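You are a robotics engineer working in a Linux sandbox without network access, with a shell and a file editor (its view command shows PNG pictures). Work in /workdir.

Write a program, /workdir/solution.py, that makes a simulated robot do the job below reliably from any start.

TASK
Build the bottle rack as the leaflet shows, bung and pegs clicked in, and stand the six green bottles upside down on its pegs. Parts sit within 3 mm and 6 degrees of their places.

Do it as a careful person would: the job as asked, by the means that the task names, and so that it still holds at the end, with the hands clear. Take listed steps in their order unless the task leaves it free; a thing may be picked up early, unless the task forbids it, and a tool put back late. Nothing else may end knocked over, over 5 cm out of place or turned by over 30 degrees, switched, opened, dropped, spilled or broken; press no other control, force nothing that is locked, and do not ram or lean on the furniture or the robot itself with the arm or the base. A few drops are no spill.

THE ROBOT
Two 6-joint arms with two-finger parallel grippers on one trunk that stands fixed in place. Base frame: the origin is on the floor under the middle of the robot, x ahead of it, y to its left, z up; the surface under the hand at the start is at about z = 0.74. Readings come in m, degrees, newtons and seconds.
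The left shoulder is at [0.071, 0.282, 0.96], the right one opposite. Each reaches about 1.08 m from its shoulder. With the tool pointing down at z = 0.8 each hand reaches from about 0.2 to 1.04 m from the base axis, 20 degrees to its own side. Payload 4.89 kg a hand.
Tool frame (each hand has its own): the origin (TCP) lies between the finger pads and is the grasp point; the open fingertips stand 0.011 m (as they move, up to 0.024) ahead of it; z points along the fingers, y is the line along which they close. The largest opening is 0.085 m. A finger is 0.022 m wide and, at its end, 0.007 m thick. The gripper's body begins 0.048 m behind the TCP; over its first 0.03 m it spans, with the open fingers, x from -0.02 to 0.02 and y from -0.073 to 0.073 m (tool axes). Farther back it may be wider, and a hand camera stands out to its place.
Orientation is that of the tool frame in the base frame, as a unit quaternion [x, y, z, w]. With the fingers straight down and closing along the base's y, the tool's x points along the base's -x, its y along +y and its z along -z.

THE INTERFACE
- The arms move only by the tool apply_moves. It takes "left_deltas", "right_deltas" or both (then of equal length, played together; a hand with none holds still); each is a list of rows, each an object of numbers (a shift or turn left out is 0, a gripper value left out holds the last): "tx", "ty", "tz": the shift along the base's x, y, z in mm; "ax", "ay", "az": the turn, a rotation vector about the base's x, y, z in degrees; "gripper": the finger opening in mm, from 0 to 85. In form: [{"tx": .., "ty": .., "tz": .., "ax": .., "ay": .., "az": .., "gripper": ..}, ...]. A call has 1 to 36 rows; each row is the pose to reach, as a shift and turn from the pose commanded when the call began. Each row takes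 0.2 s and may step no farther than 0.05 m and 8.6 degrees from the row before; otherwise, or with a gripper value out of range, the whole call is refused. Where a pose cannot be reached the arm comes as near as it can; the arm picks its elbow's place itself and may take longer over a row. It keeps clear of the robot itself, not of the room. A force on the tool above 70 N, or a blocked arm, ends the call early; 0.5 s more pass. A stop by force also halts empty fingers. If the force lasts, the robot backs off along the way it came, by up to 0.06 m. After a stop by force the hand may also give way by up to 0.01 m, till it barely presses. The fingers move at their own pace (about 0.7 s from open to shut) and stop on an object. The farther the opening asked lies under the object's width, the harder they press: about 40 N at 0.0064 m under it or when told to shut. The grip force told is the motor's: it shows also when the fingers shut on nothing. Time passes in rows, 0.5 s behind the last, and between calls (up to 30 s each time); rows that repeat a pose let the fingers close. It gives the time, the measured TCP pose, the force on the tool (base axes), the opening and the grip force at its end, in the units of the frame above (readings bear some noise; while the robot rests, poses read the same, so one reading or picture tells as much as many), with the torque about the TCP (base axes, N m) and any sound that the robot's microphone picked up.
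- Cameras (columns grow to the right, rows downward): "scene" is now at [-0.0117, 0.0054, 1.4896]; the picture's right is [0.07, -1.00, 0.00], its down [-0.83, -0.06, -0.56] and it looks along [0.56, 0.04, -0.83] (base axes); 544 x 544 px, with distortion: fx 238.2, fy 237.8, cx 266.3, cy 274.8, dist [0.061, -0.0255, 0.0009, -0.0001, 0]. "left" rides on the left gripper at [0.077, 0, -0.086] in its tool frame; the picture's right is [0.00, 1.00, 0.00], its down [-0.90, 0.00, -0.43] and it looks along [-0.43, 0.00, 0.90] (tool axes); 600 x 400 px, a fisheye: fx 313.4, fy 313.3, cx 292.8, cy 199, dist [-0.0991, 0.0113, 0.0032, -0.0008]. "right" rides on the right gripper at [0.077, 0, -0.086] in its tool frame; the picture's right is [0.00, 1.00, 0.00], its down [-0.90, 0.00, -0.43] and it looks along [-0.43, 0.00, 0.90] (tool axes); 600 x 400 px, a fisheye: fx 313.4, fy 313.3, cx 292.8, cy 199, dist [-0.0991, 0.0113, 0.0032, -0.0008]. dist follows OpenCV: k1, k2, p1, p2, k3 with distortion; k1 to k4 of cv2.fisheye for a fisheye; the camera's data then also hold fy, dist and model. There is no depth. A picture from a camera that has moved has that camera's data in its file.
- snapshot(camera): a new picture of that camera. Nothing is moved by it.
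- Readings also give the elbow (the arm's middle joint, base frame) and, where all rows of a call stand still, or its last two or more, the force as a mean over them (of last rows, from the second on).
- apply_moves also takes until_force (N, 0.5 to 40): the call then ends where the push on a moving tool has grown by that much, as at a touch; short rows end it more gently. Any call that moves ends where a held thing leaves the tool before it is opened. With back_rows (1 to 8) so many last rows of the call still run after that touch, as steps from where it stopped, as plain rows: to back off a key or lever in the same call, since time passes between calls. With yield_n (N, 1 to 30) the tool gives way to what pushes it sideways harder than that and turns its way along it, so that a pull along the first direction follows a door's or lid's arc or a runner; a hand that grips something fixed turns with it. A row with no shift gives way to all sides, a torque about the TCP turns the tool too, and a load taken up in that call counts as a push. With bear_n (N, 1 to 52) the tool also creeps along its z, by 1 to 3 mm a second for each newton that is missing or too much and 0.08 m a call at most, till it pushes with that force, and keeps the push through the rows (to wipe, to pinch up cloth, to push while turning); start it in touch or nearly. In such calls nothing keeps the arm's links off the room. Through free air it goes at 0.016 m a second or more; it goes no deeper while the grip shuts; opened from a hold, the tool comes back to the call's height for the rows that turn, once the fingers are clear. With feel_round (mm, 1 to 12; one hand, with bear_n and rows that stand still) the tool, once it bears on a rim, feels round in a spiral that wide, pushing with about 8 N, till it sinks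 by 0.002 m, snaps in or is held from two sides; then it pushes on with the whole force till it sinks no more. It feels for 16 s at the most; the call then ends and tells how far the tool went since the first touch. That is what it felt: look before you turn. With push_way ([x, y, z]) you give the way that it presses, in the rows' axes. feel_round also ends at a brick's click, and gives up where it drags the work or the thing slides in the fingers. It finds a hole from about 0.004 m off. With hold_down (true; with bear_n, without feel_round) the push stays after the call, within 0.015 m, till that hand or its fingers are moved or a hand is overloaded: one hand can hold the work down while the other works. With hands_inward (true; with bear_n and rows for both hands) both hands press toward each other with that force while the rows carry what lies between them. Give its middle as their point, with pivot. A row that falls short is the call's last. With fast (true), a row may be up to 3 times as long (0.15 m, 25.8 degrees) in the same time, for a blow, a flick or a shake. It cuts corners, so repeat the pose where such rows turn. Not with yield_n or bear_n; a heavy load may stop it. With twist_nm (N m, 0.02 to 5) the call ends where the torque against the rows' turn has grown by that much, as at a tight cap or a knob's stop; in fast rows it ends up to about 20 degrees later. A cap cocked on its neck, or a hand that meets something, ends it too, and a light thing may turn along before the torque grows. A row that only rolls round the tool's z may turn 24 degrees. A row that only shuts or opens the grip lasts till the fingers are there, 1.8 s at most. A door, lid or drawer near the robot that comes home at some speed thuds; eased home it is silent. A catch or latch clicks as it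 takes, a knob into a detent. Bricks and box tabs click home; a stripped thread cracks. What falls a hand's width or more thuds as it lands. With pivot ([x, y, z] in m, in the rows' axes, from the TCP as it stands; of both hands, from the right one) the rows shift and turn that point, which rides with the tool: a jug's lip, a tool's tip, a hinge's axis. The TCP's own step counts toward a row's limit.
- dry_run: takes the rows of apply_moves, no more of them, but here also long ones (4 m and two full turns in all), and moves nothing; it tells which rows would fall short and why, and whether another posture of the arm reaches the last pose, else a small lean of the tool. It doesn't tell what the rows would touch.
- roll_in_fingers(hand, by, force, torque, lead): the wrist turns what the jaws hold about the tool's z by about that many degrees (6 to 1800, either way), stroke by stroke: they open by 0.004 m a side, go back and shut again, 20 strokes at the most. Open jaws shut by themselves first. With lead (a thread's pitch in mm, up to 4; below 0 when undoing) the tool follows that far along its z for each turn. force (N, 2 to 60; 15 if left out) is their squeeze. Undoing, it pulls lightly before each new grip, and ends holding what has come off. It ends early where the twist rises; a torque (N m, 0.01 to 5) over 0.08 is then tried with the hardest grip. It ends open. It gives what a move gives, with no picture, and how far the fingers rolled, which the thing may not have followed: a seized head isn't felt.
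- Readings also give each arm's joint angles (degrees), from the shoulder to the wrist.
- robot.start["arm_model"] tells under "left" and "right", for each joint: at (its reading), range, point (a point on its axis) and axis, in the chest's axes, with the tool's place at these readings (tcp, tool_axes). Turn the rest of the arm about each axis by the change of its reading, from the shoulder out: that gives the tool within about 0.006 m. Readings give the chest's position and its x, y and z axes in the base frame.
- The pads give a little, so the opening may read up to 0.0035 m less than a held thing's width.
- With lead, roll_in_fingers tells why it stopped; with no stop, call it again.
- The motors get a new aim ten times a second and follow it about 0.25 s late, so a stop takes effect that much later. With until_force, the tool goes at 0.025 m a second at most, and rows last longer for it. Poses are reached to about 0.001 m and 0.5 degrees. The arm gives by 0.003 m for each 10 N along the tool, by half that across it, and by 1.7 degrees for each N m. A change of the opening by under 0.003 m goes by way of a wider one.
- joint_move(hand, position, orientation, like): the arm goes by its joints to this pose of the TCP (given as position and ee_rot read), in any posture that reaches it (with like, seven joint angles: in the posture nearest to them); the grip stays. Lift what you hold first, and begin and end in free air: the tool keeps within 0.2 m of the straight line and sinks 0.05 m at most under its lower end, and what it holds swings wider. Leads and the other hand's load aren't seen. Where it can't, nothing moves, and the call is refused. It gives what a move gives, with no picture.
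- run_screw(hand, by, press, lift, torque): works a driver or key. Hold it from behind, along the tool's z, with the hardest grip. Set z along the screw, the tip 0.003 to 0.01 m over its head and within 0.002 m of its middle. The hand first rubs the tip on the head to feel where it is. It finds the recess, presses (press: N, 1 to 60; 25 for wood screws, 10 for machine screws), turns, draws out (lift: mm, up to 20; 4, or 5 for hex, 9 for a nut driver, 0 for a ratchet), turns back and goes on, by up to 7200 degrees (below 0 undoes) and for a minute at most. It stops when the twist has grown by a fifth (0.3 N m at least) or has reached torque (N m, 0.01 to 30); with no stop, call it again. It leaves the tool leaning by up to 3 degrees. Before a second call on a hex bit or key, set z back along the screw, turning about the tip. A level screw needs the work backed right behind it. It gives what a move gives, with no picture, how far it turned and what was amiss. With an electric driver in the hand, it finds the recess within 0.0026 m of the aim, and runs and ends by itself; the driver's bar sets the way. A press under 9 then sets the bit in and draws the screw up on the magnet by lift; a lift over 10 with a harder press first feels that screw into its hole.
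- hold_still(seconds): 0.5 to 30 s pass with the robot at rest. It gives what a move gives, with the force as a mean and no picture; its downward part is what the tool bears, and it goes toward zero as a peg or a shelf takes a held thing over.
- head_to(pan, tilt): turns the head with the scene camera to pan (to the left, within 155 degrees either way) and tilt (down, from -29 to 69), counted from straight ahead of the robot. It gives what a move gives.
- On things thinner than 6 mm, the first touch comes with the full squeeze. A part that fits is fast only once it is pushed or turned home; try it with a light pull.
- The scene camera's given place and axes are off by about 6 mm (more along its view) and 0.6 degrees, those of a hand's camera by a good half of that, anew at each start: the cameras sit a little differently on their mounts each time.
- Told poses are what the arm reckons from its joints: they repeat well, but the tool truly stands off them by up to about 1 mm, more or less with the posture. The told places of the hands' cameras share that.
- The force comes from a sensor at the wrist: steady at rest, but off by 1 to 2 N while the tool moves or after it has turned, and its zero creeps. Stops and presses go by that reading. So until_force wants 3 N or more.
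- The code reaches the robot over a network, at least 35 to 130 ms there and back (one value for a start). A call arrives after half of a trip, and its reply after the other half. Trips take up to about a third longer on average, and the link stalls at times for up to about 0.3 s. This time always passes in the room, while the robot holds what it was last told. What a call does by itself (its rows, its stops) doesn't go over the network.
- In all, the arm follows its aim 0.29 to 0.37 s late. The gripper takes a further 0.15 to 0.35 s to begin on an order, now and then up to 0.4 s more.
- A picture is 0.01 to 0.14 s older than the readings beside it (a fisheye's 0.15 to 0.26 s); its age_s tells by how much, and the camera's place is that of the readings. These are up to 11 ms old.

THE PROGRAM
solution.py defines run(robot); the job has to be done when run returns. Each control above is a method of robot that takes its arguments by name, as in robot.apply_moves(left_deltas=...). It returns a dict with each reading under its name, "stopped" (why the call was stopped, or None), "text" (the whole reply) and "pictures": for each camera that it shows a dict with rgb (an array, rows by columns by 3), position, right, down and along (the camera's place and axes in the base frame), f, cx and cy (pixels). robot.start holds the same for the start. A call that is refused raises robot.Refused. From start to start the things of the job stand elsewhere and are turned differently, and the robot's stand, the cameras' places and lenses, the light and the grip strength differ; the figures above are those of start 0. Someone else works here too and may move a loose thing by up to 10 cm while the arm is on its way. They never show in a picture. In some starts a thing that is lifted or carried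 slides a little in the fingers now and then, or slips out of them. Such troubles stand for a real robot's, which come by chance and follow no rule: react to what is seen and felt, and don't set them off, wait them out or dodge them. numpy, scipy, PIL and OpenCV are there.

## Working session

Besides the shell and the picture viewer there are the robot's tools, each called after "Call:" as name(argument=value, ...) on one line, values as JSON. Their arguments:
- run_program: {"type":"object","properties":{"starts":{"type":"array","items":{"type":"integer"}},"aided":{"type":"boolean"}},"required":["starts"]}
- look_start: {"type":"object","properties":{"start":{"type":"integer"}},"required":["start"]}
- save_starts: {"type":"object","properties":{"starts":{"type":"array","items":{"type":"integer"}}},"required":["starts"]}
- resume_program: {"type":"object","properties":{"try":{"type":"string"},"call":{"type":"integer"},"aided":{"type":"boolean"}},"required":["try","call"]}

Start 0 reads:
time_s: 0.0
left_position: [0.6953, 0.3381, 0.9881]
left_ee_rot: [0.0, 1.0, 0.0, 0.0]
left_wrist_force: [0.0, 0.0, 0.0]
left_ft_torque: [0.0, 0.0, 0.0]
left_finger_gap: 0.0853
left_grip_force: 0.2
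left_joint angles: [-4.7, 21.4, 0.0, 87.3, 108.7, 90.0, -4.7]
left_elbow: [0.2149, 0.4259, 1.3559]
right_position: [0.5625, -0.3088, 1.0606]
right_ee_rot: [0.001, 1.0, 0.001, 0.002]
right_wrist_force: [0.0, 0.0, 0.0]
right_ft_torque: [0.0, 0.0, 0.0]
right_finger_gap: 0.0853
right_grip_force: 0.1
right_joint angles: [-2.7, 1.7, 0.0, 100.5, 102.4, 89.9, -2.6]
right_elbow: [0.0728, -0.4139, 1.385]
chest position: [-0.0001, -0.0, 0.9597]
chest axes: [[1.0, 0.0004, 0.0], [-0.0004, 1.0, 0.0], [0.0, 0.0, 1.0]]
head pan, tilt: [4.2, 55.9]
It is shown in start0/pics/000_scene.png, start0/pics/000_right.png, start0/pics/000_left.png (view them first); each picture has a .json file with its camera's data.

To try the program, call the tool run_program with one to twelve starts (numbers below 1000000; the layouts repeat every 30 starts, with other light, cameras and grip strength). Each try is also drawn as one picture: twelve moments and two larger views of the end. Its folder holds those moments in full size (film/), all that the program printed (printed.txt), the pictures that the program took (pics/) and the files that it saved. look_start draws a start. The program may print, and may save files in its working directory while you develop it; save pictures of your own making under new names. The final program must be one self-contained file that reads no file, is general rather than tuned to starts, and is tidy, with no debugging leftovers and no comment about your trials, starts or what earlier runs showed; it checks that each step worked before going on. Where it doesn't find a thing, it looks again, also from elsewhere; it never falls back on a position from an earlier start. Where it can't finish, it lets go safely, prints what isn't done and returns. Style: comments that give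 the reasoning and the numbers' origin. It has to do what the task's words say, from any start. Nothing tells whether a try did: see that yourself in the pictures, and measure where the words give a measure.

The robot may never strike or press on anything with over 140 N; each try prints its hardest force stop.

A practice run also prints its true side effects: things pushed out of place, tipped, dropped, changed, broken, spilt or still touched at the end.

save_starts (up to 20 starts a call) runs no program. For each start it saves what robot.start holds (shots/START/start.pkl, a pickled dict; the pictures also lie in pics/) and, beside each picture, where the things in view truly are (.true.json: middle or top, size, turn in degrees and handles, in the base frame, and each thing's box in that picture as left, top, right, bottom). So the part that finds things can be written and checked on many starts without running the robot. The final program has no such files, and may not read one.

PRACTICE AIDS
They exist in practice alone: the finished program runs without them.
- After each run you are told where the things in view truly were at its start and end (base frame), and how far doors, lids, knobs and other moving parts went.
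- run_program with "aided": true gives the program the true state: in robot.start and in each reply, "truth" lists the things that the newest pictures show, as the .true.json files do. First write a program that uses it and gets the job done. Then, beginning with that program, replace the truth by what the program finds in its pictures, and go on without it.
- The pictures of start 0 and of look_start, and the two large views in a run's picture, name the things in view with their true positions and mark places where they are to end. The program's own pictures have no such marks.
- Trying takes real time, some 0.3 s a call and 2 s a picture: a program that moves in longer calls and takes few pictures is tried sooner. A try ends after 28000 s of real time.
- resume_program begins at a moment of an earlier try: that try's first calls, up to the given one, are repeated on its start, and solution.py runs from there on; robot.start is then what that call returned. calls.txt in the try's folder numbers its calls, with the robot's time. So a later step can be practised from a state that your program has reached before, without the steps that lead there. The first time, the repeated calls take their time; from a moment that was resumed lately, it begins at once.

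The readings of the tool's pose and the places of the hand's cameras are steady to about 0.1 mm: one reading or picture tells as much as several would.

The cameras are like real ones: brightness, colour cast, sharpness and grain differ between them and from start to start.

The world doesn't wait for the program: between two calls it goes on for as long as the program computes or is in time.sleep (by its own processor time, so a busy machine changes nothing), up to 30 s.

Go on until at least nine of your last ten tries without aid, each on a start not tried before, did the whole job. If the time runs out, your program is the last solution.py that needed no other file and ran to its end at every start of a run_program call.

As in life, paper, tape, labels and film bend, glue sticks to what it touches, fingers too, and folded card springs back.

```bash
cd /workdir && ls -laR . | head -50 && cat start0/pics/*.json && nproc && free -g && python3 -c "import cv2, scipy, numpy; print(cv2.__version__, scipy.__version__, numpy.__version__)"; python3 --version
```

```text
.:
total 16
drwxr-xr-x  4 agent agent 4096 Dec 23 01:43 .
drwxr-xr-x 22 root  root  4096 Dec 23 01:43 ..
drwxr-xr-x  2 agent agent 4096 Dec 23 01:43 pics
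drwxr-xr-x  3 agent agent 4096 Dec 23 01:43 start0

./pics:
total 8
drwxr-xr-x 2 agent agent 4096 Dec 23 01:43 .
drwxr-xr-x 4 agent agent 4096 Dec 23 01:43 ..

./start0:
total 12
drwxr-xr-x 3 agent agent 4096 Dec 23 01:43 .
drwxr-xr-x 4 agent agent 4096 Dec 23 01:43 ..
drwxr-xr-x 2 agent agent 4096 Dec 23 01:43 pics

./start0/pics:
total 1160
drwxr-xr-x 2 agent agent   4096 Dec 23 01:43 .
drwxr-xr-x 3 agent agent   4096 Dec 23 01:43 ..
-rw-r--r-- 1 agent agent    274 Jan  1  1970 000_left.json
-rw-r--r-- 1 agent agent 344396 Jan  1  1970 000_left.png
-rw-r--r-- 1 agent agent    273 Jan  1  1970 000_right.json
-rw-r--r-- 1 agent agent 361374 Jan  1  1970 000_right.png
-rw-r--r-- 1 agent agent    276 Jan  1  1970 000_scene.json
-rw-r--r-- 1 agent agent 452863 Jan  1  1970 000_scene.png
{"position": [0.6187, 0.3379, 1.0745], "right": [-0.0005, 1.0, -0.0006], "down": [0.9029, 0.0007, 0.4298], "along": [0.4298, -0.0003, -0.9029], "f": 313.4, "cx": 292.8, "cy": 199.0, "fy": 313.3, "dist": [-0.0991, 0.0113, 0.0032, -0.0008], "model": "fisheye", "age_s": 0.189}{"position": [0.4869, -0.309, 1.1459], "right": [0.0024, 1.0, 0.0007], "down": [0.9014, -0.0024, 0.4329], "along": [0.4329, -0.0003, -0.9014], "f": 313.4, "cx": 292.8, "cy": 199.0, "fy": 313.3, "dist": [-0.0991, 0.0113, 0.0032, -0.0008], "model": "fisheye", "age_s": 0.245}{"position": [-0.0117, 0.0054, 1.4896], "right": [0.0736, -0.9973, 0.0], "down": [-0.8259, -0.0609, -0.5605], "along": [0.559, 0.0412, -0.8281], "f": 238.2, "cx": 266.3, "cy": 274.8, "fy": 237.8, "dist": [0.061, -0.0255, 0.0009, -0.0001, 0], "model": "radial", "age_s": 0.026}2
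               total        used        free      shared  buff/cache   available
Mem:               3           0           3           0           0           3
Swap:              0           0           0
4.12.0 1.16.1 2.3.5
Python 3.13.15
```

View /workdir/start0/pics/000_scene.png

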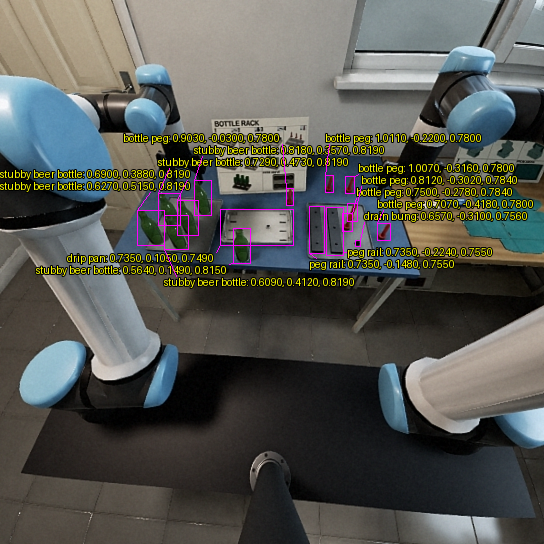

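View /workdir/start0/pics/000_right.png

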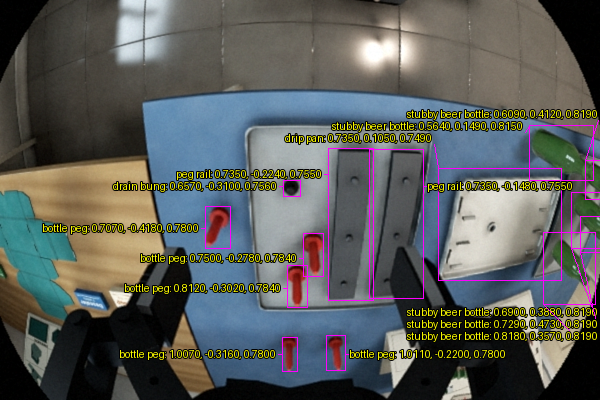

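View /workdir/start0/pics/000_left.png

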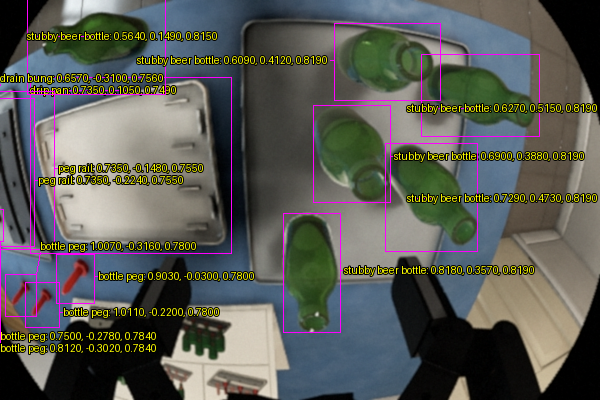

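Call:
save_starts(starts=[0,1,2,3,4,5,6,7,8,9,10,11,12,13,14,15,16,17,18,19])

```text
shots/0: start.pkl, pics/000_scene.true.json, pics/000_right.true.json, pics/000_left.true.json
shots/1: start.pkl, pics/000_scene.true.json, pics/000_right.true.json, pics/000_left.true.json
shots/2: start.pkl, pics/000_scene.true.json, pics/000_right.true.json, pics/000_left.true.json
shots/3: start.pkl, pics/000_scene.true.json, pics/000_right.true.json, pics/000_left.true.json
shots/4: start.pkl, pics/000_scene.true.json, pics/000_right.true.json, pics/000_left.true.json
shots/5: start.pkl, pics/000_scene.true.json, pics/000_right.true.json, pics/000_left.true.json
shots/6: start.pkl, pics/000_scene.true.json, pics/000_right.true.json, pics/000_left.true.json
shots/7: start.pkl, pics/000_scene.true.json, pics/000_right.true.json, pics/000_left.true.json
shots/8: start.pkl, pics/000_scene.true.json, pics/000_right.true.json, pics/000_left.true.json
shots/9: start.pkl, pics/000_scene.true.json, pics/000_right.true.json, pics/000_left.true.json
shots/10: start.pkl, pics/000_scene.true.json, pics/000_right.true.json, pics/000_left.true.json
shots/11: start.pkl, pics/000_scene.true.json, pics/000_right.true.json, pics/000_left.true.json
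shots/12: start.pkl, pics/000_scene.true.json, pics/000_right.true.json, pics/000_left.true.json
shots/13: start.pkl, pics/000_scene.true.json, pics/000_right.true.json, pics/000_left.true.json
shots/14: start.pkl, pics/000_scene.true.json, pics/000_right.true.json, pics/000_left.true.json
shots/15: start.pkl, pics/000_scene.true.json, pics/000_right.true.json, pics/000_left.true.json
shots/16: start.pkl, pics/000_scene.true.json, pics/000_right.true.json, pics/000_left.true.json
shots/17: start.pkl, pics/000_scene.true.json, pics/000_right.true.json, pics/000_left.true.json
shots/18: start.pkl, pics/000_scene.true.json, pics/000_right.true.json, pics/000_left.true.json
shots/19: start.pkl, pics/000_scene.true.json, pics/000_right.true.json, pics/000_left.true.json
```

Call:
look_start(start=1)

```text
time_s: 0.0
left_position: [0.5527, 0.0901, 1.0628]
left_ee_rot: [0.001, 1.0, 0.0, -0.001]
left_wrist_force: [0.0, 0.0, 0.0]
left_ft_torque: [0.0, 0.0, 0.0]
left_finger_gap: 0.0851
left_grip_force: 0.1
left_joint angles: [20.7, 12.5, 0.0, 87.7, 100.2, 90.0, 20.6]
left_elbow: [0.1441, 0.3811, 1.3749]
right_position: [0.6297, -0.3629, 1.0266]
right_ee_rot: [-0.001, 1.0, -0.002, 0.001]
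right_wrist_force: [0.0, 0.0, 0.0]
right_ft_torque: [0.0, 0.0, 0.0]
right_finger_gap: 0.0851
right_grip_force: 0.1
right_joint angles: [-7.8, 10.8, 0.0, 95.3, 106.2, 90.1, -7.8]
right_elbow: [0.1401, -0.4239, 1.3772]
chest position: [-0.0002, 0.0001, 0.9601]
chest axes: [[1.0, 0.0004, 0.0], [-0.0004, 1.0, 0.0], [0.0, 0.0, 1.0]]
head pan, tilt: [-2.8, 48.1]
pictures: runs/002_start1/pics/000_scene.png, runs/002_start1/pics/000_right.png, runs/002_start1/pics/000_left.png
```

```bash
cd /workdir && ls -R shots/0 && for c in scene right left; do python3 -c "
import json
d=json.load(open('shots/0/pics/000_$c.true.json'))
print(type(d))
if isinstance(d,dict):
    for k,v in d.items():
        if isinstance(v,list):
            for x in v: print(k,x)
        else: print(k,v)
else:
    for x in d: print(x)
"; done; python3 -c "
import pickle
d=pickle.load(open('shots/0/start.pkl','rb'))
for k,v in d.items():
    if k=='pictures':
        for c,p in v.items(): print(c,{a:(b if a!='rgb' else b.shape) for a,b in p.items()})
    else: print(k,repr(v))
"
```

```text
shots/0:
pics
start.pkl

shots/0/pics:
000_left.json
000_left.png
000_left.true.json
000_right.json
000_right.png
000_right.true.json
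000_scene.json
000_scene.png
000_scene.true.json
<class 'dict'>
time_s 0.0
things {'name': 'drip pan', 'centre': [0.735, 0.105, 0.749], 'size': [0.296, 0.2, 0.018], 'yaw': -87.0, 'tilt': 0, 'foot_top_z': [0.74, 0.758], 'box': [220, 209, 293, 245]}
things {'name': 'peg rail', 'centre': [0.735, -0.148, 0.755], 'size': [0.264, 0.046, 0.023], 'yaw': 0.0, 'tilt': 0, 'foot_top_z': [0.744, 0.767], 'box': [309, 206, 324, 253]}
things {'name': 'peg rail', 'centre': [0.735, -0.224, 0.755], 'size': [0.264, 0.046, 0.023], 'yaw': 0.0, 'tilt': 0, 'foot_top_z': [0.744, 0.767], 'box': [326, 207, 343, 255]}
things {'name': 'stubby beer bottle', 'centre': [0.627, 0.515, 0.819], 'size': [0.056, 0.056, 0.15], 'yaw': -136.0, 'tilt': 0, 'foot_top_z': [0.744, 0.894], 'box': [137, 210, 164, 245]}
things {'name': 'stubby beer bottle', 'centre': [0.69, 0.388, 0.819], 'size': [0.056, 0.056, 0.15], 'yaw': 70.0, 'tilt': 0, 'foot_top_z': [0.744, 0.894], 'box': [177, 200, 198, 235]}
things {'name': 'stubby beer bottle', 'centre': [0.729, 0.473, 0.819], 'size': [0.056, 0.056, 0.15], 'yaw': 88.0, 'tilt': 0, 'foot_top_z': [0.744, 0.894], 'box': [158, 193, 180, 225]}
things {'name': 'stubby beer bottle', 'centre': [0.564, 0.149, 0.815], 'size': [0.056, 0.056, 0.15], 'yaw': 95.0, 'tilt': 0, 'foot_top_z': [0.74, 0.89], 'box': [233, 228, 250, 263]}
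things {'name': 'stubby beer bottle', 'centre': [0.609, 0.412, 0.819], 'size': [0.056, 0.056, 0.15], 'yaw': -87.0, 'tilt': 0, 'foot_top_z': [0.744, 0.894], 'box': [164, 215, 188, 249]}
things {'name': 'stubby beer bottle', 'centre': [0.818, 0.357, 0.819], 'size': [0.056, 0.056, 0.15], 'yaw': 39.0, 'tilt': 0, 'foot_top_z': [0.744, 0.894], 'box': [194, 180, 211, 215]}
things {'name': 'drain bung', 'centre': [0.657, -0.31, 0.756], 'size': [0.022, 0.022, 0.024], 'yaw': 167.0, 'tilt': 0, 'foot_top_z': [0.744, 0.768], 'box': [355, 240, 360, 246]}
things {'name': 'bottle peg', 'centre': [1.011, -0.22, 0.78], 'size': [0.03, 0.03, 0.08], 'yaw': 38.0, 'tilt': 0, 'foot_top_z': [0.74, 0.82], 'box': [325, 175, 333, 192]}
things {'name': 'bottle peg', 'centre': [0.707, -0.418, 0.78], 'size': [0.03, 0.03, 0.08], 'yaw': 144.0, 'tilt': 0, 'foot_top_z': [0.74, 0.82], 'box': [377, 223, 390, 240]}
things {'name': 'bottle peg', 'centre': [0.75, -0.278, 0.784], 'size': [0.03, 0.03, 0.08], 'yaw': -164.0, 'tilt': 0, 'foot_top_z': [0.744, 0.824], 'box': [342, 213, 352, 231]}
things {'name': 'bottle peg', 'centre': [0.812, -0.302, 0.784], 'size': [0.03, 0.03, 0.08], 'yaw': 178.0, 'tilt': 0, 'foot_top_z': [0.744, 0.824], 'box': [347, 203, 357, 221]}
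things {'name': 'bottle peg', 'centre': [0.903, -0.03, 0.78], 'size': [0.03, 0.03, 0.08], 'yaw': 91.0, 'tilt': 0, 'foot_top_z': [0.74, 0.82], 'box': [286, 188, 293, 205]}
things {'name': 'bottle peg', 'centre': [1.007, -0.316, 0.78], 'size': [0.03, 0.03, 0.08], 'yaw': -93.0, 'tilt': 0, 'foot_top_z': [0.74, 0.82], 'box': [345, 176, 354, 193]}
<class 'dict'>
time_s 0.0
things {'name': 'drip pan', 'centre': [0.735, 0.105, 0.749], 'size': [0.296, 0.2, 0.018], 'yaw': -87.0, 'tilt': 0, 'foot_top_z': [0.74, 0.758], 'box': [438, 168, 561, 280]}
things {'name': 'peg rail', 'centre': [0.735, -0.148, 0.755], 'size': [0.264, 0.046, 0.023], 'yaw': 0.0, 'tilt': 0, 'foot_top_z': [0.744, 0.767], 'box': [369, 149, 423, 298]}
things {'name': 'peg rail', 'centre': [0.735, -0.224, 0.755], 'size': [0.264, 0.046, 0.023], 'yaw': 0.0, 'tilt': 0, 'foot_top_z': [0.744, 0.767], 'box': [328, 148, 373, 300]}
things {'name': 'stubby beer bottle', 'centre': [0.627, 0.515, 0.819], 'size': [0.056, 0.056, 0.15], 'yaw': -136.0, 'tilt': 0, 'foot_top_z': [0.744, 0.894]}
things {'name': 'stubby beer bottle', 'centre': [0.69, 0.388, 0.819], 'size': [0.056, 0.056, 0.15], 'yaw': 70.0, 'tilt': 0, 'foot_top_z': [0.744, 0.894], 'box': [571, 192, 611, 248]}
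things {'name': 'stubby beer bottle', 'centre': [0.729, 0.473, 0.819], 'size': [0.056, 0.056, 0.15], 'yaw': 88.0, 'tilt': 0, 'foot_top_z': [0.744, 0.894], 'box': [580, 216, 611, 252]}
things {'name': 'stubby beer bottle', 'centre': [0.564, 0.149, 0.815], 'size': [0.056, 0.056, 0.15], 'yaw': 95.0, 'tilt': 0, 'foot_top_z': [0.74, 0.89], 'box': [529, 125, 593, 180]}
things {'name': 'stubby beer bottle', 'centre': [0.609, 0.412, 0.819], 'size': [0.056, 0.056, 0.15], 'yaw': -87.0, 'tilt': 0, 'foot_top_z': [0.744, 0.894], 'box': [585, 160, 611, 199]}
things {'name': 'stubby beer bottle', 'centre': [0.818, 0.357, 0.819], 'size': [0.056, 0.056, 0.15], 'yaw': 39.0, 'tilt': 0, 'foot_top_z': [0.744, 0.894], 'box': [543, 232, 595, 304]}
things {'name': 'drain bung', 'centre': [0.657, -0.31, 0.756], 'size': [0.022, 0.022, 0.024], 'yaw': 167.0, 'tilt': 0, 'foot_top_z': [0.744, 0.768], 'box': [283, 180, 300, 196]}
things {'name': 'bottle peg', 'centre': [1.011, -0.22, 0.78], 'size': [0.03, 0.03, 0.08], 'yaw': 38.0, 'tilt': 0, 'foot_top_z': [0.74, 0.82], 'box': [326, 335, 345, 370]}
things {'name': 'bottle peg', 'centre': [0.707, -0.418, 0.78], 'size': [0.03, 0.03, 0.08], 'yaw': 144.0, 'tilt': 0, 'foot_top_z': [0.74, 0.82], 'box': [205, 206, 230, 248]}
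things {'name': 'bottle peg', 'centre': [0.75, -0.278, 0.784], 'size': [0.03, 0.03, 0.08], 'yaw': -164.0, 'tilt': 0, 'foot_top_z': [0.744, 0.824], 'box': [303, 233, 323, 276]}
things {'name': 'bottle peg', 'centre': [0.812, -0.302, 0.784], 'size': [0.03, 0.03, 0.08], 'yaw': 178.0, 'tilt': 0, 'foot_top_z': [0.744, 0.824], 'box': [287, 265, 307, 307]}
things {'name': 'bottle peg', 'centre': [0.903, -0.03, 0.78], 'size': [0.03, 0.03, 0.08], 'yaw': 91.0, 'tilt': 0, 'foot_top_z': [0.74, 0.82]}
things {'name': 'bottle peg', 'centre': [1.007, -0.316, 0.78], 'size': [0.03, 0.03, 0.08], 'yaw': -93.0, 'tilt': 0, 'foot_top_z': [0.74, 0.82], 'box': [282, 337, 297, 371]}
<class 'dict'>
time_s 0.0
things {'name': 'drip pan', 'centre': [0.735, 0.105, 0.749], 'size': [0.296, 0.2, 0.018], 'yaw': -87.0, 'tilt': 0, 'foot_top_z': [0.74, 0.758], 'box': [30, 77, 231, 253]}
things {'name': 'peg rail', 'centre': [0.735, -0.148, 0.755], 'size': [0.264, 0.046, 0.023], 'yaw': 0.0, 'tilt': 0, 'foot_top_z': [0.744, 0.767], 'box': [-9, 91, 54, 249]}
things {'name': 'peg rail', 'centre': [0.735, -0.224, 0.755], 'size': [0.264, 0.046, 0.023], 'yaw': 0.0, 'tilt': 0, 'foot_top_z': [0.744, 0.767], 'box': [-22, 98, 34, 246]}
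things {'name': 'stubby beer bottle', 'centre': [0.627, 0.515, 0.819], 'size': [0.056, 0.056, 0.15], 'yaw': -136.0, 'tilt': 0, 'foot_top_z': [0.744, 0.894], 'box': [421, 54, 539, 136]}
things {'name': 'stubby beer bottle', 'centre': [0.69, 0.388, 0.819], 'size': [0.056, 0.056, 0.15], 'yaw': 70.0, 'tilt': 0, 'foot_top_z': [0.744, 0.894], 'box': [313, 105, 390, 202]}
things {'name': 'stubby beer bottle', 'centre': [0.729, 0.473, 0.819], 'size': [0.056, 0.056, 0.15], 'yaw': 88.0, 'tilt': 0, 'foot_top_z': [0.744, 0.894], 'box': [385, 143, 477, 251]}
things {'name': 'stubby beer bottle', 'centre': [0.564, 0.149, 0.815], 'size': [0.056, 0.056, 0.15], 'yaw': 95.0, 'tilt': 0, 'foot_top_z': [0.74, 0.89], 'box': [27, -17, 165, 94]}
things {'name': 'stubby beer bottle', 'centre': [0.609, 0.412, 0.819], 'size': [0.056, 0.056, 0.15], 'yaw': -87.0, 'tilt': 0, 'foot_top_z': [0.744, 0.894], 'box': [334, 23, 440, 100]}
things {'name': 'stubby beer bottle', 'centre': [0.818, 0.357, 0.819], 'size': [0.056, 0.056, 0.15], 'yaw': 39.0, 'tilt': 0, 'foot_top_z': [0.744, 0.894], 'box': [283, 213, 340, 332]}
things {'name': 'drain bung', 'centre': [0.657, -0.31, 0.756], 'size': [0.022, 0.022, 0.024], 'yaw': 167.0, 'tilt': 0, 'foot_top_z': [0.744, 0.768], 'box': [-24, 144, -18, 156]}
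things {'name': 'bottle peg', 'centre': [1.011, -0.22, 0.78], 'size': [0.03, 0.03, 0.08], 'yaw': 38.0, 'tilt': 0, 'foot_top_z': [0.74, 0.82], 'box': [25, 282, 59, 327]}
things {'name': 'bottle peg', 'centre': [0.707, -0.418, 0.78], 'size': [0.03, 0.03, 0.08], 'yaw': 144.0, 'tilt': 0, 'foot_top_z': [0.74, 0.82]}
things {'name': 'bottle peg', 'centre': [0.75, -0.278, 0.784], 'size': [0.03, 0.03, 0.08], 'yaw': -164.0, 'tilt': 0, 'foot_top_z': [0.744, 0.824], 'box': [-26, 183, -3, 209]}
things {'name': 'bottle peg', 'centre': [0.812, -0.302, 0.784], 'size': [0.03, 0.03, 0.08], 'yaw': 178.0, 'tilt': 0, 'foot_top_z': [0.744, 0.824], 'box': [-23, 209, 3, 241]}
things {'name': 'bottle peg', 'centre': [0.903, -0.03, 0.78], 'size': [0.03, 0.03, 0.08], 'yaw': 91.0, 'tilt': 0, 'foot_top_z': [0.74, 0.82], 'box': [56, 254, 94, 303]}
things {'name': 'bottle peg', 'centre': [1.007, -0.316, 0.78], 'size': [0.03, 0.03, 0.08], 'yaw': -93.0, 'tilt': 0, 'foot_top_z': [0.74, 0.82], 'box': [5, 274, 36, 316]}
stopped None
text 'time_s: 0.0\nleft_position: [0.6953, 0.3381, 0.9881]\nleft_ee_rot: [0.0, 1.0, 0.0, 0.0]\nleft_wrist_force: [0.0, 0.0, 0.0]\nleft_ft_torque: [0.0, 0.0, 0.0]\nleft_finger_gap: 0.0853\nleft_grip_force: 0.2\nleft_joint angles: [-4.7, 21.4, 0.0, 87.3, 108.7, 90.0, -4.7]\nleft_elbow: [0.2149, 0.4259, 1.3559]\nright_position: [0.5625, -0.3088, 1.0606]\nright_ee_rot: [0.001, 1.0, 0.001, 0.002]\nright_wrist_force: [0.0, 0.0, 0.0]\nright_ft_torque: [0.0, 0.0, 0.0]\nright_finger_gap: 0.0853\nright_grip_force: 0.1\nright_joint angles: [-2.7, 1.7, 0.0, 100.5, 102.4, 89.9, -2.6]\nright_elbow: [0.0728, -0.4139, 1.385]\nchest position: [-0.0001, -0.0, 0.9597]\nchest axes: [[1.0, 0.0004, 0.0], [-0.0004, 1.0, 0.0], [0.0, 0.0, 1.0]]\nhead pan, tilt: [4.2, 55.9]'
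time_s 0.0
left_position [0.6953, 0.3381, 0.9881]
left_ee_rot [0.0, 1.0, 0.0, 0.0]
left_wrist_force [0.0, 0.0, 0.0]
left_ft_torque [0.0, 0.0, 0.0]
left_finger_gap 0.0853
left_grip_force 0.2
left_joint angles [-4.7, 21.4, 0.0, 87.3, 108.7, 90.0, -4.7]
left_elbow [0.2149, 0.4259, 1.3559]
right_position [0.5625, -0.3088, 1.0606]
right_ee_rot [0.001, 1.0, 0.001, 0.002]
right_wrist_force [0.0, 0.0, 0.0]
right_ft_torque [0.0, 0.0, 0.0]
right_finger_gap 0.0853
right_grip_force 0.1
right_joint angles [-2.7, 1.7, 0.0, 100.5, 102.4, 89.9, -2.6]
right_elbow [0.0728, -0.4139, 1.385]
chest position [-0.0001, -0.0, 0.9597]
chest axes [[1.0, 0.0004, 0.0], [-0.0004, 1.0, 0.0], [0.0, 0.0, 1.0]]
head pan, tilt [4.2, 55.9]
scene {'position': array([-0.0117,  0.0054,  1.4896]), 'right': array([ 0.0736, -0.9973,  0.    ]), 'down': array([-0.8259, -0.0609, -0.5605]), 'along': array([ 0.559 ,  0.0412, -0.8281]), 'f': 238.2, 'cx': 266.3, 'cy': 274.8, 'fy': 237.8, 'dist': array([ 0.061 , -0.0255,  0.0009, -0.0001,  0.    ]), 'model': 'radial', 'age_s': 0.026, 'rgb': (544, 544, 3)}
right {'position': array([ 0.4869, -0.309 ,  1.1459]), 'right': array([2.4e-03, 1.0e+00, 7.0e-04]), 'down': array([ 0.9014, -0.0024,  0.4329]), 'along': array([ 4.329e-01, -3.000e-04, -9.014e-01]), 'f': 313.4, 'cx': 292.8, 'cy': 199.0, 'fy': 313.3, 'dist': array([-0.0991,  0.0113,  0.0032, -0.0008]), 'model': 'fisheye', 'age_s': 0.245, 'rgb': (400, 600, 3)}
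left {'position': array([0.6187, 0.3379, 1.0745]), 'right': array([-5.e-04,  1.e+00, -6.e-04]), 'down': array([9.029e-01, 7.000e-04, 4.298e-01]), 'along': array([ 4.298e-01, -3.000e-04, -9.029e-01]), 'f': 313.4, 'cx': 292.8, 'cy': 199.0, 'fy': 313.3, 'dist': array([-0.0991,  0.0113,  0.0032, -0.0008]), 'model': 'fisheye', 'age_s': 0.189, 'rgb': (400, 600, 3)}
arm_model {'left': {'at': [-4.7, 21.39, 0.0, 87.26, 108.67, 90.0, -4.7], 'range': [[-170.0, 170.0], [-95.0, 112.0], [0.0, 0.0], [2.0, 164.0], [-66.0, 273.0], [-170.0, 170.0], [-175.0, 175.0]], 'point': [[0.06, 0.42, 0.0], [0.0713, 0.2825, 0.0], [0.0713, 0.2825, 0.0], [0.2151, 0.4257, 0.3957], [0.5852, 0.4562, 0.2704], [0.5956, 0.3296, 0.2704], [0.6953, 0.3378, 0.1704]], 'axis': [[0.0, 0.0, -1.0], [-0.082, 0.9966, 0.0], [0.0, 0.0, 0.0], [-0.082, 0.9966, 0.0], [0.082, -0.9966, 0.0], [0.9966, 0.082, 0.0004], [-0.0004, 0.0, 1.0]], 'slides': [False, False, False, False, False, False, False], 'tcp': [0.6954, 0.3378, 0.0284], 'tool_axes': [[-1.0, -0.0001, -0.0004], [-0.0001, 1.0, 0.0], [0.0004, 0.0, -1.0]]}, 'right': {'at': [-2.68, 1.7, 0.0, 100.5, 102.41, 89.91, -2.55], 'range': [[-170.0, 170.0], [-95.0, 112.0], [0.0, 0.0], [2.0, 164.0], [-66.0, 273.0], [-170.0, 170.0], [-175.0, 175.0]], 'point': [[0.06, -0.42, 0.0], [0.0664, -0.2822, 0.0], [0.0664, -0.2822, 0.0], [0.073, -0.4136, 0.4248], [0.4557, -0.4315, 0.342], [0.4616, -0.3046, 0.342], [0.5619, -0.3092, 0.2423]], 'axis': [[0.0, 0.0, 1.0], [0.0467, 0.9989, 0.0], [0.0, 0.0, 0.0], [0.0467, 0.9989, 0.0], [-0.0467, -0.9989, 0.0], [-0.9989, 0.0467, -0.0036], [0.0037, 0.0014, -1.0]], 'slides': [False, False, False, False, False, False, False], 'tcp': [0.5624, -0.309, 0.1003], 'tool_axes': [[-1.0, 0.0021, -0.0037], [0.0021, 1.0, 0.0014], [0.0037, 0.0014, -1.0]]}}
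```

View /workdir/runs/002_start1/pics/000_scene.png

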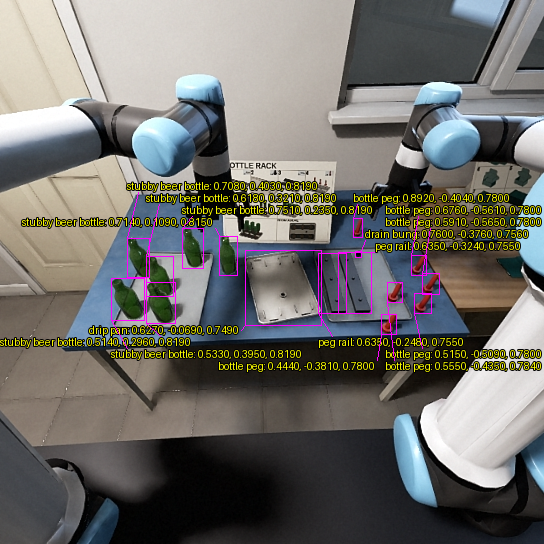

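View /workdir/runs/002_start1/pics/000_left.png

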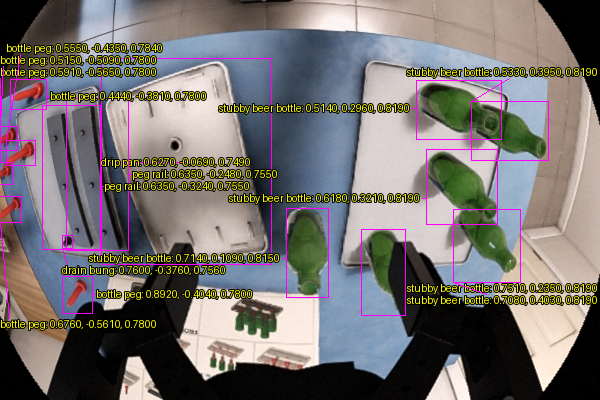

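Call:
save_starts(starts=[20,21,22,23,24,25,26,27,28,29])

```text
shots/20: start.pkl, pics/000_scene.true.json, pics/000_right.true.json, pics/000_left.true.json
shots/21: start.pkl, pics/000_scene.true.json, pics/000_right.true.json, pics/000_left.true.json
shots/22: start.pkl, pics/000_scene.true.json, pics/000_right.true.json, pics/000_left.true.json
shots/23: start.pkl, pics/000_scene.true.json, pics/000_right.true.json, pics/000_left.true.json
shots/24: start.pkl, pics/000_scene.true.json, pics/000_right.true.json, pics/000_left.true.json
shots/25: start.pkl, pics/000_scene.true.json, pics/000_right.true.json, pics/000_left.true.json
shots/26: start.pkl, pics/000_scene.true.json, pics/000_right.true.json, pics/000_left.true.json
shots/27: start.pkl, pics/000_scene.true.json, pics/000_right.true.json, pics/000_left.true.json
shots/28: start.pkl, pics/000_scene.true.json, pics/000_right.true.json, pics/000_left.true.json
shots/29: start.pkl, pics/000_scene.true.json, pics/000_right.true.json, pics/000_left.true.json
```

```bash
mkdir -p /workdir/dev /workdir/view && cd /workdir && cat > dev/common.py <<'EOF'
import json, pickle, numpy as np, cv2
def load(s):
    return pickle.load(open(f'/workdir/shots/{s}/start.pkl','rb'))
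def truth(s):
    out=[]
    for c in ('scene','left','right'):
        for t in json.load(open(f'/workdir/shots/{s}/pics/000_{c}.true.json'))['things']:
            if not any(o['name']==t['name'] and o['centre']==t['centre'] for o in out): out.append(t)
    return out
EOF
cat > dev/layouts.py <<'EOF'
import sys; sys.path.insert(0,'/workdir/dev')
from common import *
tiles=[]
for s in range(30):
    T=truth(s); st=load(s)
    im=np.full((230,330,3),255,np.uint8)
    P=lambda x,y:(int(165-y*220),int(230-(x-0.2)*220))
    for g in np.arange(0.2,1.3,0.2): cv2.line(im,P(g,-1),P(g,1),(230,230,230))
    for g in np.arange(-0.8,0.9,0.2): cv2.line(im,P(0,g),P(2,g),(230,230,230))
    cnt={}
    for t in T:
        cnt[t['name']]=cnt.get(t['name'],0)+1
        x,y,z=t['centre'];a=np.radians(t['yaw']);l,w=t['size'][:2]
        col={'drip pan':(200,100,0),'peg rail':(80,80,80),'stubby beer bottle':(0,160,0),'drain bung':(0,0,0),'bottle peg':(0,0,255)}.get(t['name'],(255,0,255))
        if t['name'] in('drip pan','peg rail') or col==(255,0,255):
            pts=[P(x+i*l/2*np.cos(a)-j*w/2*np.sin(a),y+i*l/2*np.sin(a)+j*w/2*np.cos(a)) for i,j in((1,1),(1,-1),(-1,-1),(-1,1))]
            cv2.polylines(im,[np.array(pts)],True,col)
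        else: cv2.circle(im,P(x,y),int(l/2*220),col,-1)
    cv2.putText(im,str(s),(5,15),0,0.5,(0,0,0)); cv2.rectangle(im,(0,0),(329,229),(0,0,0))
    tiles.append(im)
    pan=[t for t in T if t['name']=='drip pan'][0]
    print(s,cnt.values(),pan['centre'],pan['yaw'],pan['size'],sorted(set((t['name'][-6:],tuple(t['size']),t['tilt']) for t in T if t['name']!='drip pan')),[t['yaw'] for t in T if t['name']=='peg rail'], st['chest position'])
cv2.imwrite('/workdir/view/layouts.png',np.vstack([np.hstack(tiles[i:i+5]) for i in range(0,30,5)]))
EOF
python3 dev/layouts.py
```

```text
0 dict_values([1, 2, 6, 1, 6]) [0.735, 0.105, 0.749] -87.0 [0.296, 0.2, 0.018] [('bottle', (0.056, 0.056, 0.15), 0), ('g rail', (0.264, 0.046, 0.023), 0), ('le peg', (0.03, 0.03, 0.08), 0), ('n bung', (0.022, 0.022, 0.024), 0)] [0.0, 0.0] [-0.0001, -0.0, 0.9597]
1 dict_values([1, 2, 6, 1, 6]) [0.627, -0.069, 0.749] -170.0 [0.296, 0.2, 0.018] [('bottle', (0.056, 0.056, 0.15), 0), ('g rail', (0.264, 0.046, 0.023), 0), ('le peg', (0.03, 0.03, 0.08), 0), ('n bung', (0.022, 0.022, 0.024), 0)] [0.0, 0.0] [-0.0002, 0.0001, 0.9601]
2 dict_values([1, 2, 6, 1, 6]) [0.705, 0.125, 0.749] -90.0 [0.296, 0.2, 0.018] [('bottle', (0.056, 0.056, 0.15), 0), ('g rail', (0.264, 0.046, 0.023), 0), ('le peg', (0.03, 0.03, 0.08), 0), ('n bung', (0.022, 0.022, 0.024), 0)] [0.0, 0.0] [0.0, -0.0001, 0.96]
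3 dict_values([1, 2, 6, 1, 6]) [0.628, -0.084, 0.749] -94.0 [0.296, 0.2, 0.018] [('bottle', (0.056, 0.056, 0.15), 0), ('g rail', (0.264, 0.046, 0.023), 0), ('le peg', (0.03, 0.03, 0.08), 0), ('n bung', (0.022, 0.022, 0.024), 0)] [0.0, 0.0] [-0.0, 0.0001, 0.96]
4 dict_values([1, 2, 6, 1, 6]) [0.57, 0.158, 0.749] -86.0 [0.296, 0.2, 0.018] [('bottle', (0.056, 0.056, 0.15), 0), ('g rail', (0.264, 0.046, 0.023), 0), ('le peg', (0.03, 0.03, 0.08), 0), ('le peg', (0.03, 0.03, 0.08), 3), ('n bung', (0.022, 0.022, 0.024), 0)] [0.0, 0.0] [-0.0001, 0.0001, 0.9599]
5 dict_values([1, 2, 6, 1, 6]) [0.658, 0.054, 0.749] -82.0 [0.296, 0.2, 0.018] [('bottle', (0.056, 0.056, 0.15), 0), ('g rail', (0.264, 0.046, 0.023), 0), ('le peg', (0.03, 0.03, 0.08), 0), ('n bung', (0.022, 0.022, 0.024), 0)] [0.0, 0.0] [0.0002, -0.0, 0.96]
6 dict_values([1, 2, 6, 1, 6]) [0.701, 0.089, 0.749] -82.0 [0.296, 0.2, 0.018] [('bottle', (0.056, 0.056, 0.15), 0), ('g rail', (0.264, 0.046, 0.023), 0), ('le peg', (0.03, 0.03, 0.08), 0), ('n bung', (0.022, 0.022, 0.024), 0)] [0.0, 180.0] [-0.0002, -0.0001, 0.9601]
7 dict_values([1, 2, 6, 1, 6]) [0.702, 0.083, 0.749] -83.0 [0.296, 0.2, 0.018] [('bottle', (0.056, 0.056, 0.15), 0), ('g rail', (0.264, 0.046, 0.023), 0), ('le peg', (0.03, 0.03, 0.08), 0), ('n bung', (0.022, 0.022, 0.024), 0)] [-1.0, -1.0] [-0.0001, 0.0001, 0.96]
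8 dict_values([1, 2, 6, 1, 6]) [0.728, -0.017, 0.749] -13.0 [0.296, 0.2, 0.018] [('bottle', (0.056, 0.056, 0.15), 0), ('g rail', (0.264, 0.046, 0.023), 0), ('le peg', (0.03, 0.03, 0.08), 0), ('n bung', (0.022, 0.022, 0.024), 0)] [0.0, 0.0] [0.0002, -0.0, 0.9602]
9 dict_values([1, 2, 6, 1, 6]) [0.444, 0.072, 0.749] -83.0 [0.296, 0.2, 0.018] [('bottle', (0.056, 0.056, 0.15), 0), ('g rail', (0.264, 0.046, 0.023), 0), ('le peg', (0.03, 0.03, 0.08), 0), ('n bung', (0.022, 0.022, 0.024), 0)] [0.0, 0.0] [0.0, 0.0001, 0.9599]
10 dict_values([1, 2, 6, 1, 6]) [0.732, -0.024, 0.749] -91.0 [0.296, 0.2, 0.018] [('bottle', (0.056, 0.056, 0.15), 0), ('g rail', (0.264, 0.046, 0.023), 0), ('le peg', (0.03, 0.03, 0.08), 0), ('n bung', (0.022, 0.022, 0.024), 0)] [0.0, 0.0] [0.0, -0.0, 0.96]
11 dict_values([1, 2, 6, 1, 6]) [0.556, 0.014, 0.749] 180.0 [0.296, 0.2, 0.018] [('bottle', (0.056, 0.056, 0.15), 0), ('g rail', (0.264, 0.046, 0.023), 0), ('le peg', (0.03, 0.03, 0.08), 0), ('n bung', (0.022, 0.022, 0.024), 0)] [0.0, 0.0] [-0.0001, 0.0002, 0.96]
12 dict_values([1, 2, 6, 1, 6]) [0.62, 0.086, 0.749] -88.0 [0.296, 0.2, 0.018] [('bottle', (0.056, 0.056, 0.15), 0), ('g rail', (0.264, 0.046, 0.023), 0), ('le peg', (0.03, 0.03, 0.08), 0), ('n bung', (0.022, 0.022, 0.024), 0)] [0.0, 0.0] [0.0001, -0.0, 0.96]
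13 dict_values([1, 2, 6, 1, 6]) [0.589, -0.067, 0.749] -96.0 [0.296, 0.2, 0.018] [('bottle', (0.056, 0.056, 0.15), 0), ('g rail', (0.264, 0.046, 0.023), 0), ('le peg', (0.03, 0.03, 0.08), 0), ('n bung', (0.022, 0.022, 0.024), 0)] [0.0, 0.0] [-0.0003, -0.0001, 0.9598]
14 dict_values([1, 2, 6, 1, 6]) [0.639, 0.081, 0.749] 77.0 [0.296, 0.2, 0.018] [('bottle', (0.056, 0.056, 0.15), 0), ('g rail', (0.264, 0.046, 0.023), 0), ('le peg', (0.03, 0.03, 0.08), 0), ('n bung', (0.022, 0.022, 0.024), 0)] [0.0, 0.0] [-0.0001, 0.0, 0.96]
15 dict_values([1, 2, 6, 1, 6]) [0.678, 0.028, 0.749] -14.0 [0.296, 0.2, 0.018] [('bottle', (0.056, 0.056, 0.15), 0), ('g rail', (0.264, 0.046, 0.023), 0), ('le peg', (0.03, 0.03, 0.08), 0), ('n bung', (0.022, 0.022, 0.024), 0)] [0.0, 0.0] [-0.0001, 0.0002, 0.9601]
16 dict_values([1, 2, 6, 1, 6]) [0.575, 0.056, 0.749] -97.0 [0.296, 0.2, 0.018] [('bottle', (0.056, 0.056, 0.15), 0), ('g rail', (0.264, 0.046, 0.023), 0), ('le peg', (0.03, 0.03, 0.08), 0), ('n bung', (0.022, 0.022, 0.024), 0)] [0.0, 0.0] [0.0, 0.0, 0.9601]
17 dict_values([1, 2, 6, 1, 6]) [0.649, 0.097, 0.749] -83.0 [0.296, 0.2, 0.018] [('bottle', (0.056, 0.056, 0.15), 0), ('g rail', (0.264, 0.046, 0.023), 0), ('le peg', (0.03, 0.03, 0.08), 0), ('n bung', (0.022, 0.022, 0.024), 0)] [0.0, 0.0] [0.0002, 0.0001, 0.9601]
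18 dict_values([1, 2, 6, 1, 6]) [0.533, 0.044, 0.749] 2.0 [0.296, 0.2, 0.018] [('bottle', (0.056, 0.056, 0.15), 0), ('g rail', (0.264, 0.046, 0.023), 0), ('le peg', (0.03, 0.03, 0.08), 0), ('n bung', (0.022, 0.022, 0.024), 0)] [0.0, 0.0] [0.0002, -0.0, 0.9599]
19 dict_values([1, 2, 6, 1, 6]) [0.627, 0.07, 0.749] -179.0 [0.296, 0.2, 0.018] [('bottle', (0.056, 0.056, 0.15), 0), ('g rail', (0.264, 0.046, 0.023), 0), ('le peg', (0.03, 0.03, 0.08), 0), ('n bung', (0.022, 0.022, 0.024), 0)] [2.0, -15.0] [0.0002, 0.0001, 0.9601]
20 dict_values([1, 2, 6, 1, 6]) [0.74, -0.019, 0.749] -85.0 [0.296, 0.2, 0.018] [('bottle', (0.056, 0.056, 0.15), 0), ('g rail', (0.264, 0.046, 0.023), 0), ('le peg', (0.03, 0.03, 0.08), 0), ('n bung', (0.022, 0.022, 0.024), 0)] [0.0, 0.0] [-0.0001, -0.0, 0.9599]
21 dict_values([1, 2, 6, 1, 6]) [0.598, 0.027, 0.749] -87.0 [0.296, 0.2, 0.018] [('bottle', (0.056, 0.056, 0.15), 0), ('g rail', (0.264, 0.046, 0.023), 0), ('le peg', (0.03, 0.03, 0.08), 0), ('n bung', (0.022, 0.022, 0.024), 0)] [0.0, 0.0] [0.0001, -0.0, 0.9601]
22 dict_values([1, 2, 6, 1, 6]) [0.754, -0.031, 0.749] -82.0 [0.296, 0.2, 0.018] [('bottle', (0.056, 0.056, 0.15), 0), ('g rail', (0.264, 0.046, 0.023), 0), ('le peg', (0.03, 0.03, 0.08), 0), ('n bung', (0.022, 0.022, 0.024), 0)] [0.0, 0.0] [-0.0, -0.0001, 0.9599]
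23 dict_values([1, 2, 6, 1, 6]) [0.622, -0.032, 0.749] -93.0 [0.296, 0.2, 0.018] [('bottle', (0.056, 0.056, 0.15), 0), ('g rail', (0.264, 0.046, 0.023), 0), ('le peg', (0.03, 0.03, 0.08), 0), ('n bung', (0.022, 0.022, 0.024), 0)] [0.0, 0.0] [-0.0001, -0.0002, 0.96]
24 dict_values([1, 2, 6, 1, 6]) [0.669, -0.038, 0.749] -99.0 [0.296, 0.2, 0.018] [('bottle', (0.056, 0.056, 0.15), 0), ('g rail', (0.264, 0.046, 0.023), 0), ('le peg', (0.03, 0.03, 0.08), 0), ('n bung', (0.022, 0.022, 0.024), 0)] [1.0, 1.0] [0.0001, 0.0, 0.96]
25 dict_values([1, 2, 6, 1, 6]) [0.701, 0.043, 0.749] -96.0 [0.296, 0.2, 0.018] [('bottle', (0.056, 0.056, 0.15), 0), ('g rail', (0.264, 0.046, 0.023), 0), ('le peg', (0.03, 0.03, 0.08), 0), ('n bung', (0.022, 0.022, 0.024), 0)] [4.0, 2.0] [-0.0001, 0.0, 0.96]
26 dict_values([1, 2, 6, 1, 6]) [0.728, -0.035, 0.749] -87.0 [0.296, 0.2, 0.018] [('bottle', (0.056, 0.056, 0.15), 0), ('g rail', (0.264, 0.046, 0.023), 0), ('le peg', (0.03, 0.03, 0.08), 0), ('n bung', (0.022, 0.022, 0.024), 0)] [0.0, 0.0] [-0.0, -0.0, 0.9598]
27 dict_values([1, 2, 6, 1, 6]) [0.754, -0.018, 0.749] -76.0 [0.296, 0.2, 0.018] [('bottle', (0.056, 0.056, 0.15), 0), ('g rail', (0.264, 0.046, 0.023), 0), ('le peg', (0.03, 0.03, 0.08), 0), ('n bung', (0.022, 0.022, 0.024), 0)] [0.0, 0.0] [-0.0001, 0.0001, 0.9601]
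28 dict_values([1, 2, 6, 1, 6]) [0.623, 0.071, 0.749] -91.0 [0.296, 0.2, 0.018] [('bottle', (0.056, 0.056, 0.15), 0), ('g rail', (0.264, 0.046, 0.023), 0), ('le peg', (0.03, 0.03, 0.08), 0), ('n bung', (0.022, 0.022, 0.024), 0)] [0.0, 0.0] [0.0001, -0.0001, 0.9601]
29 dict_values([1, 2, 6, 1, 6]) [0.615, 0.109, 0.749] -86.0 [0.296, 0.2, 0.018] [('bottle', (0.056, 0.056, 0.15), 0), ('g rail', (0.264, 0.046, 0.023), 0), ('le peg', (0.03, 0.03, 0.08), 0), ('n bung', (0.022, 0.022, 0.024), 0)] [1.0, 1.0] [0.0001, -0.0, 0.96]
```

View /workdir/view/layouts.png

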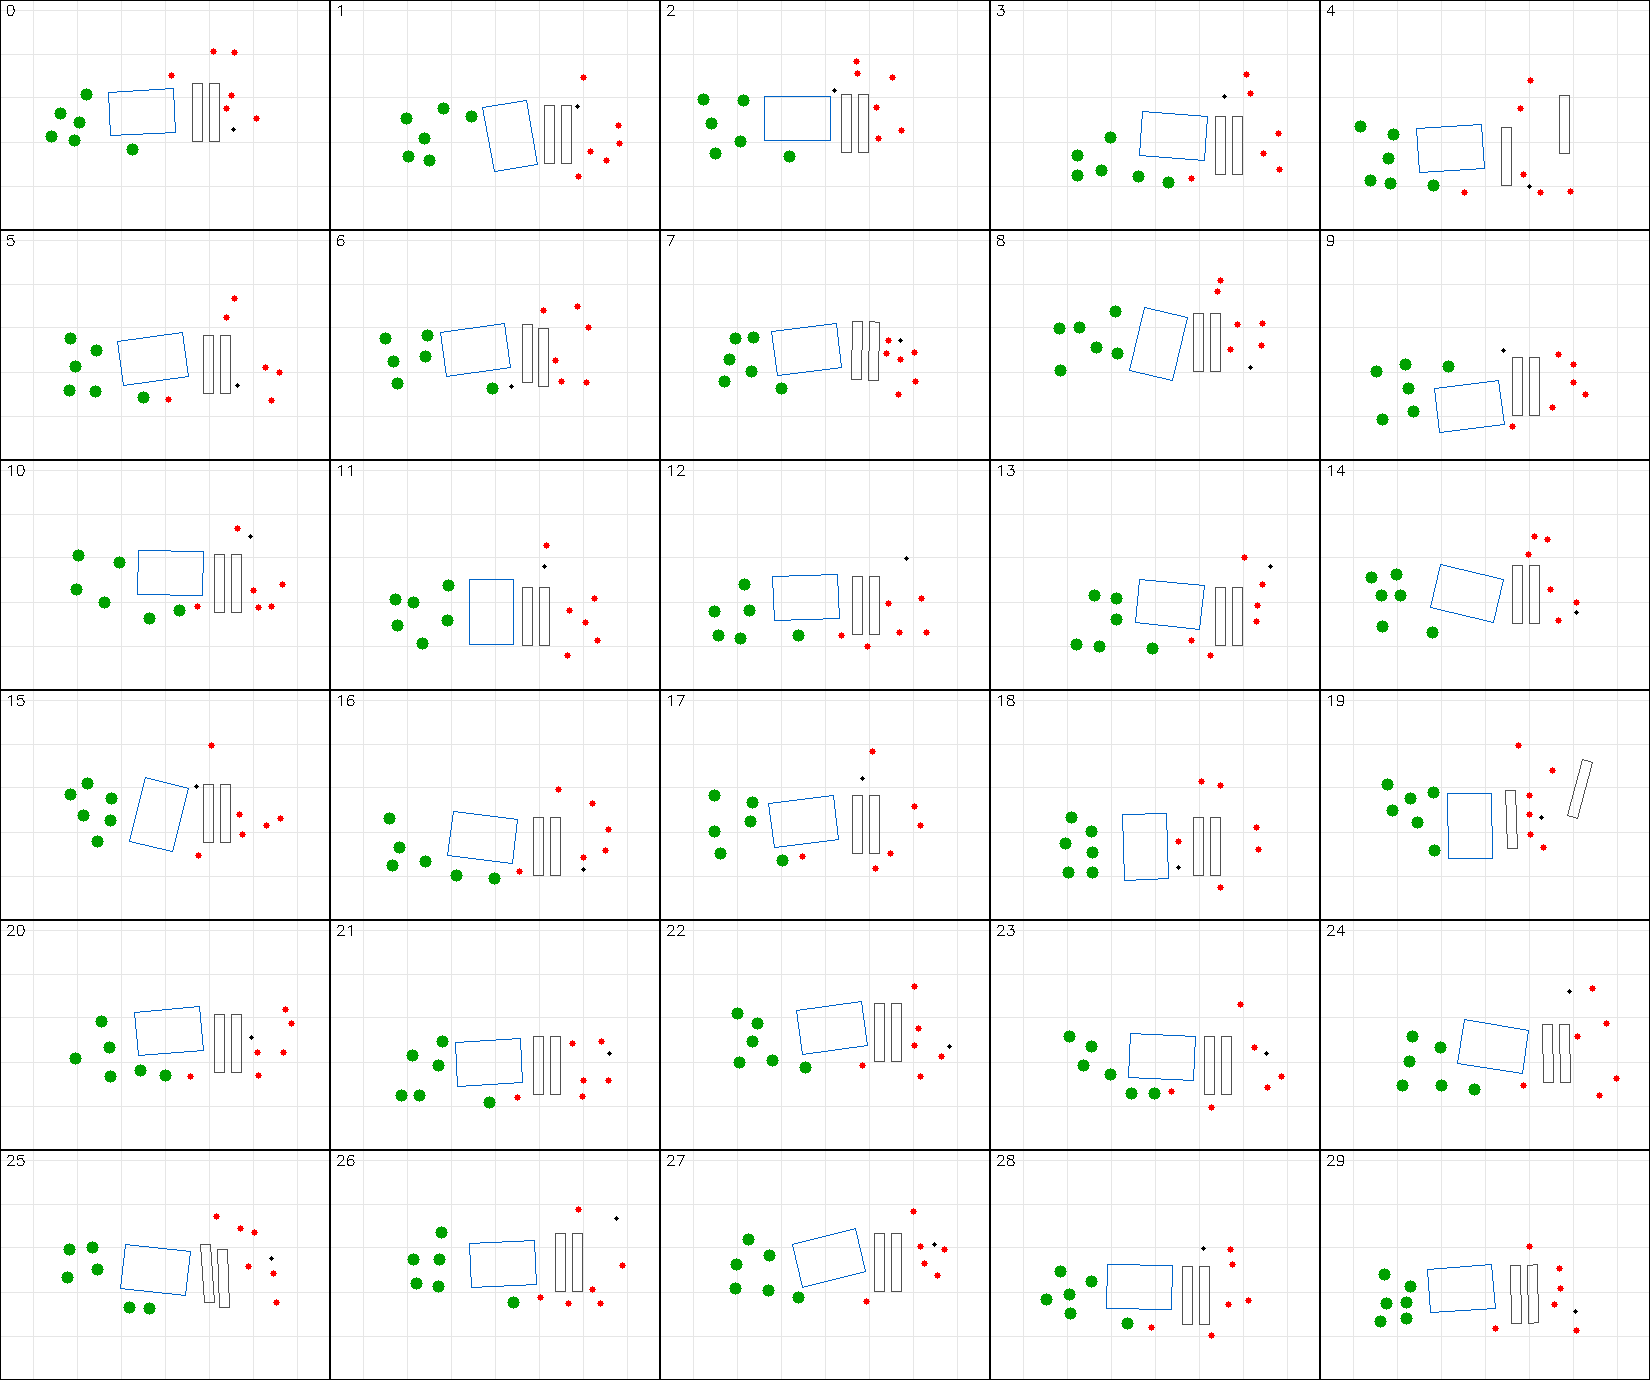

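```bash
cd /workdir && cat > dev/mont.py <<'EOF'
import sys; sys.path.insert(0,'/workdir/dev')
from common import *
for k in range(2):
    tiles=[]
    for s in range(15*k,15*k+15):
        im=load(s)['pictures']['scene']['rgb'][100:380,20:524,::-1].copy()
        cv2.putText(im,str(s),(5,15),0,0.6,(0,255,255),2)
        tiles.append(im)
    cv2.imwrite(f'view/scenes{k}.png',np.vstack([np.hstack(tiles[i:i+3]) for i in range(0,15,3)]))
EOF
python3 dev/mont.py
```

```text
(no output)
```

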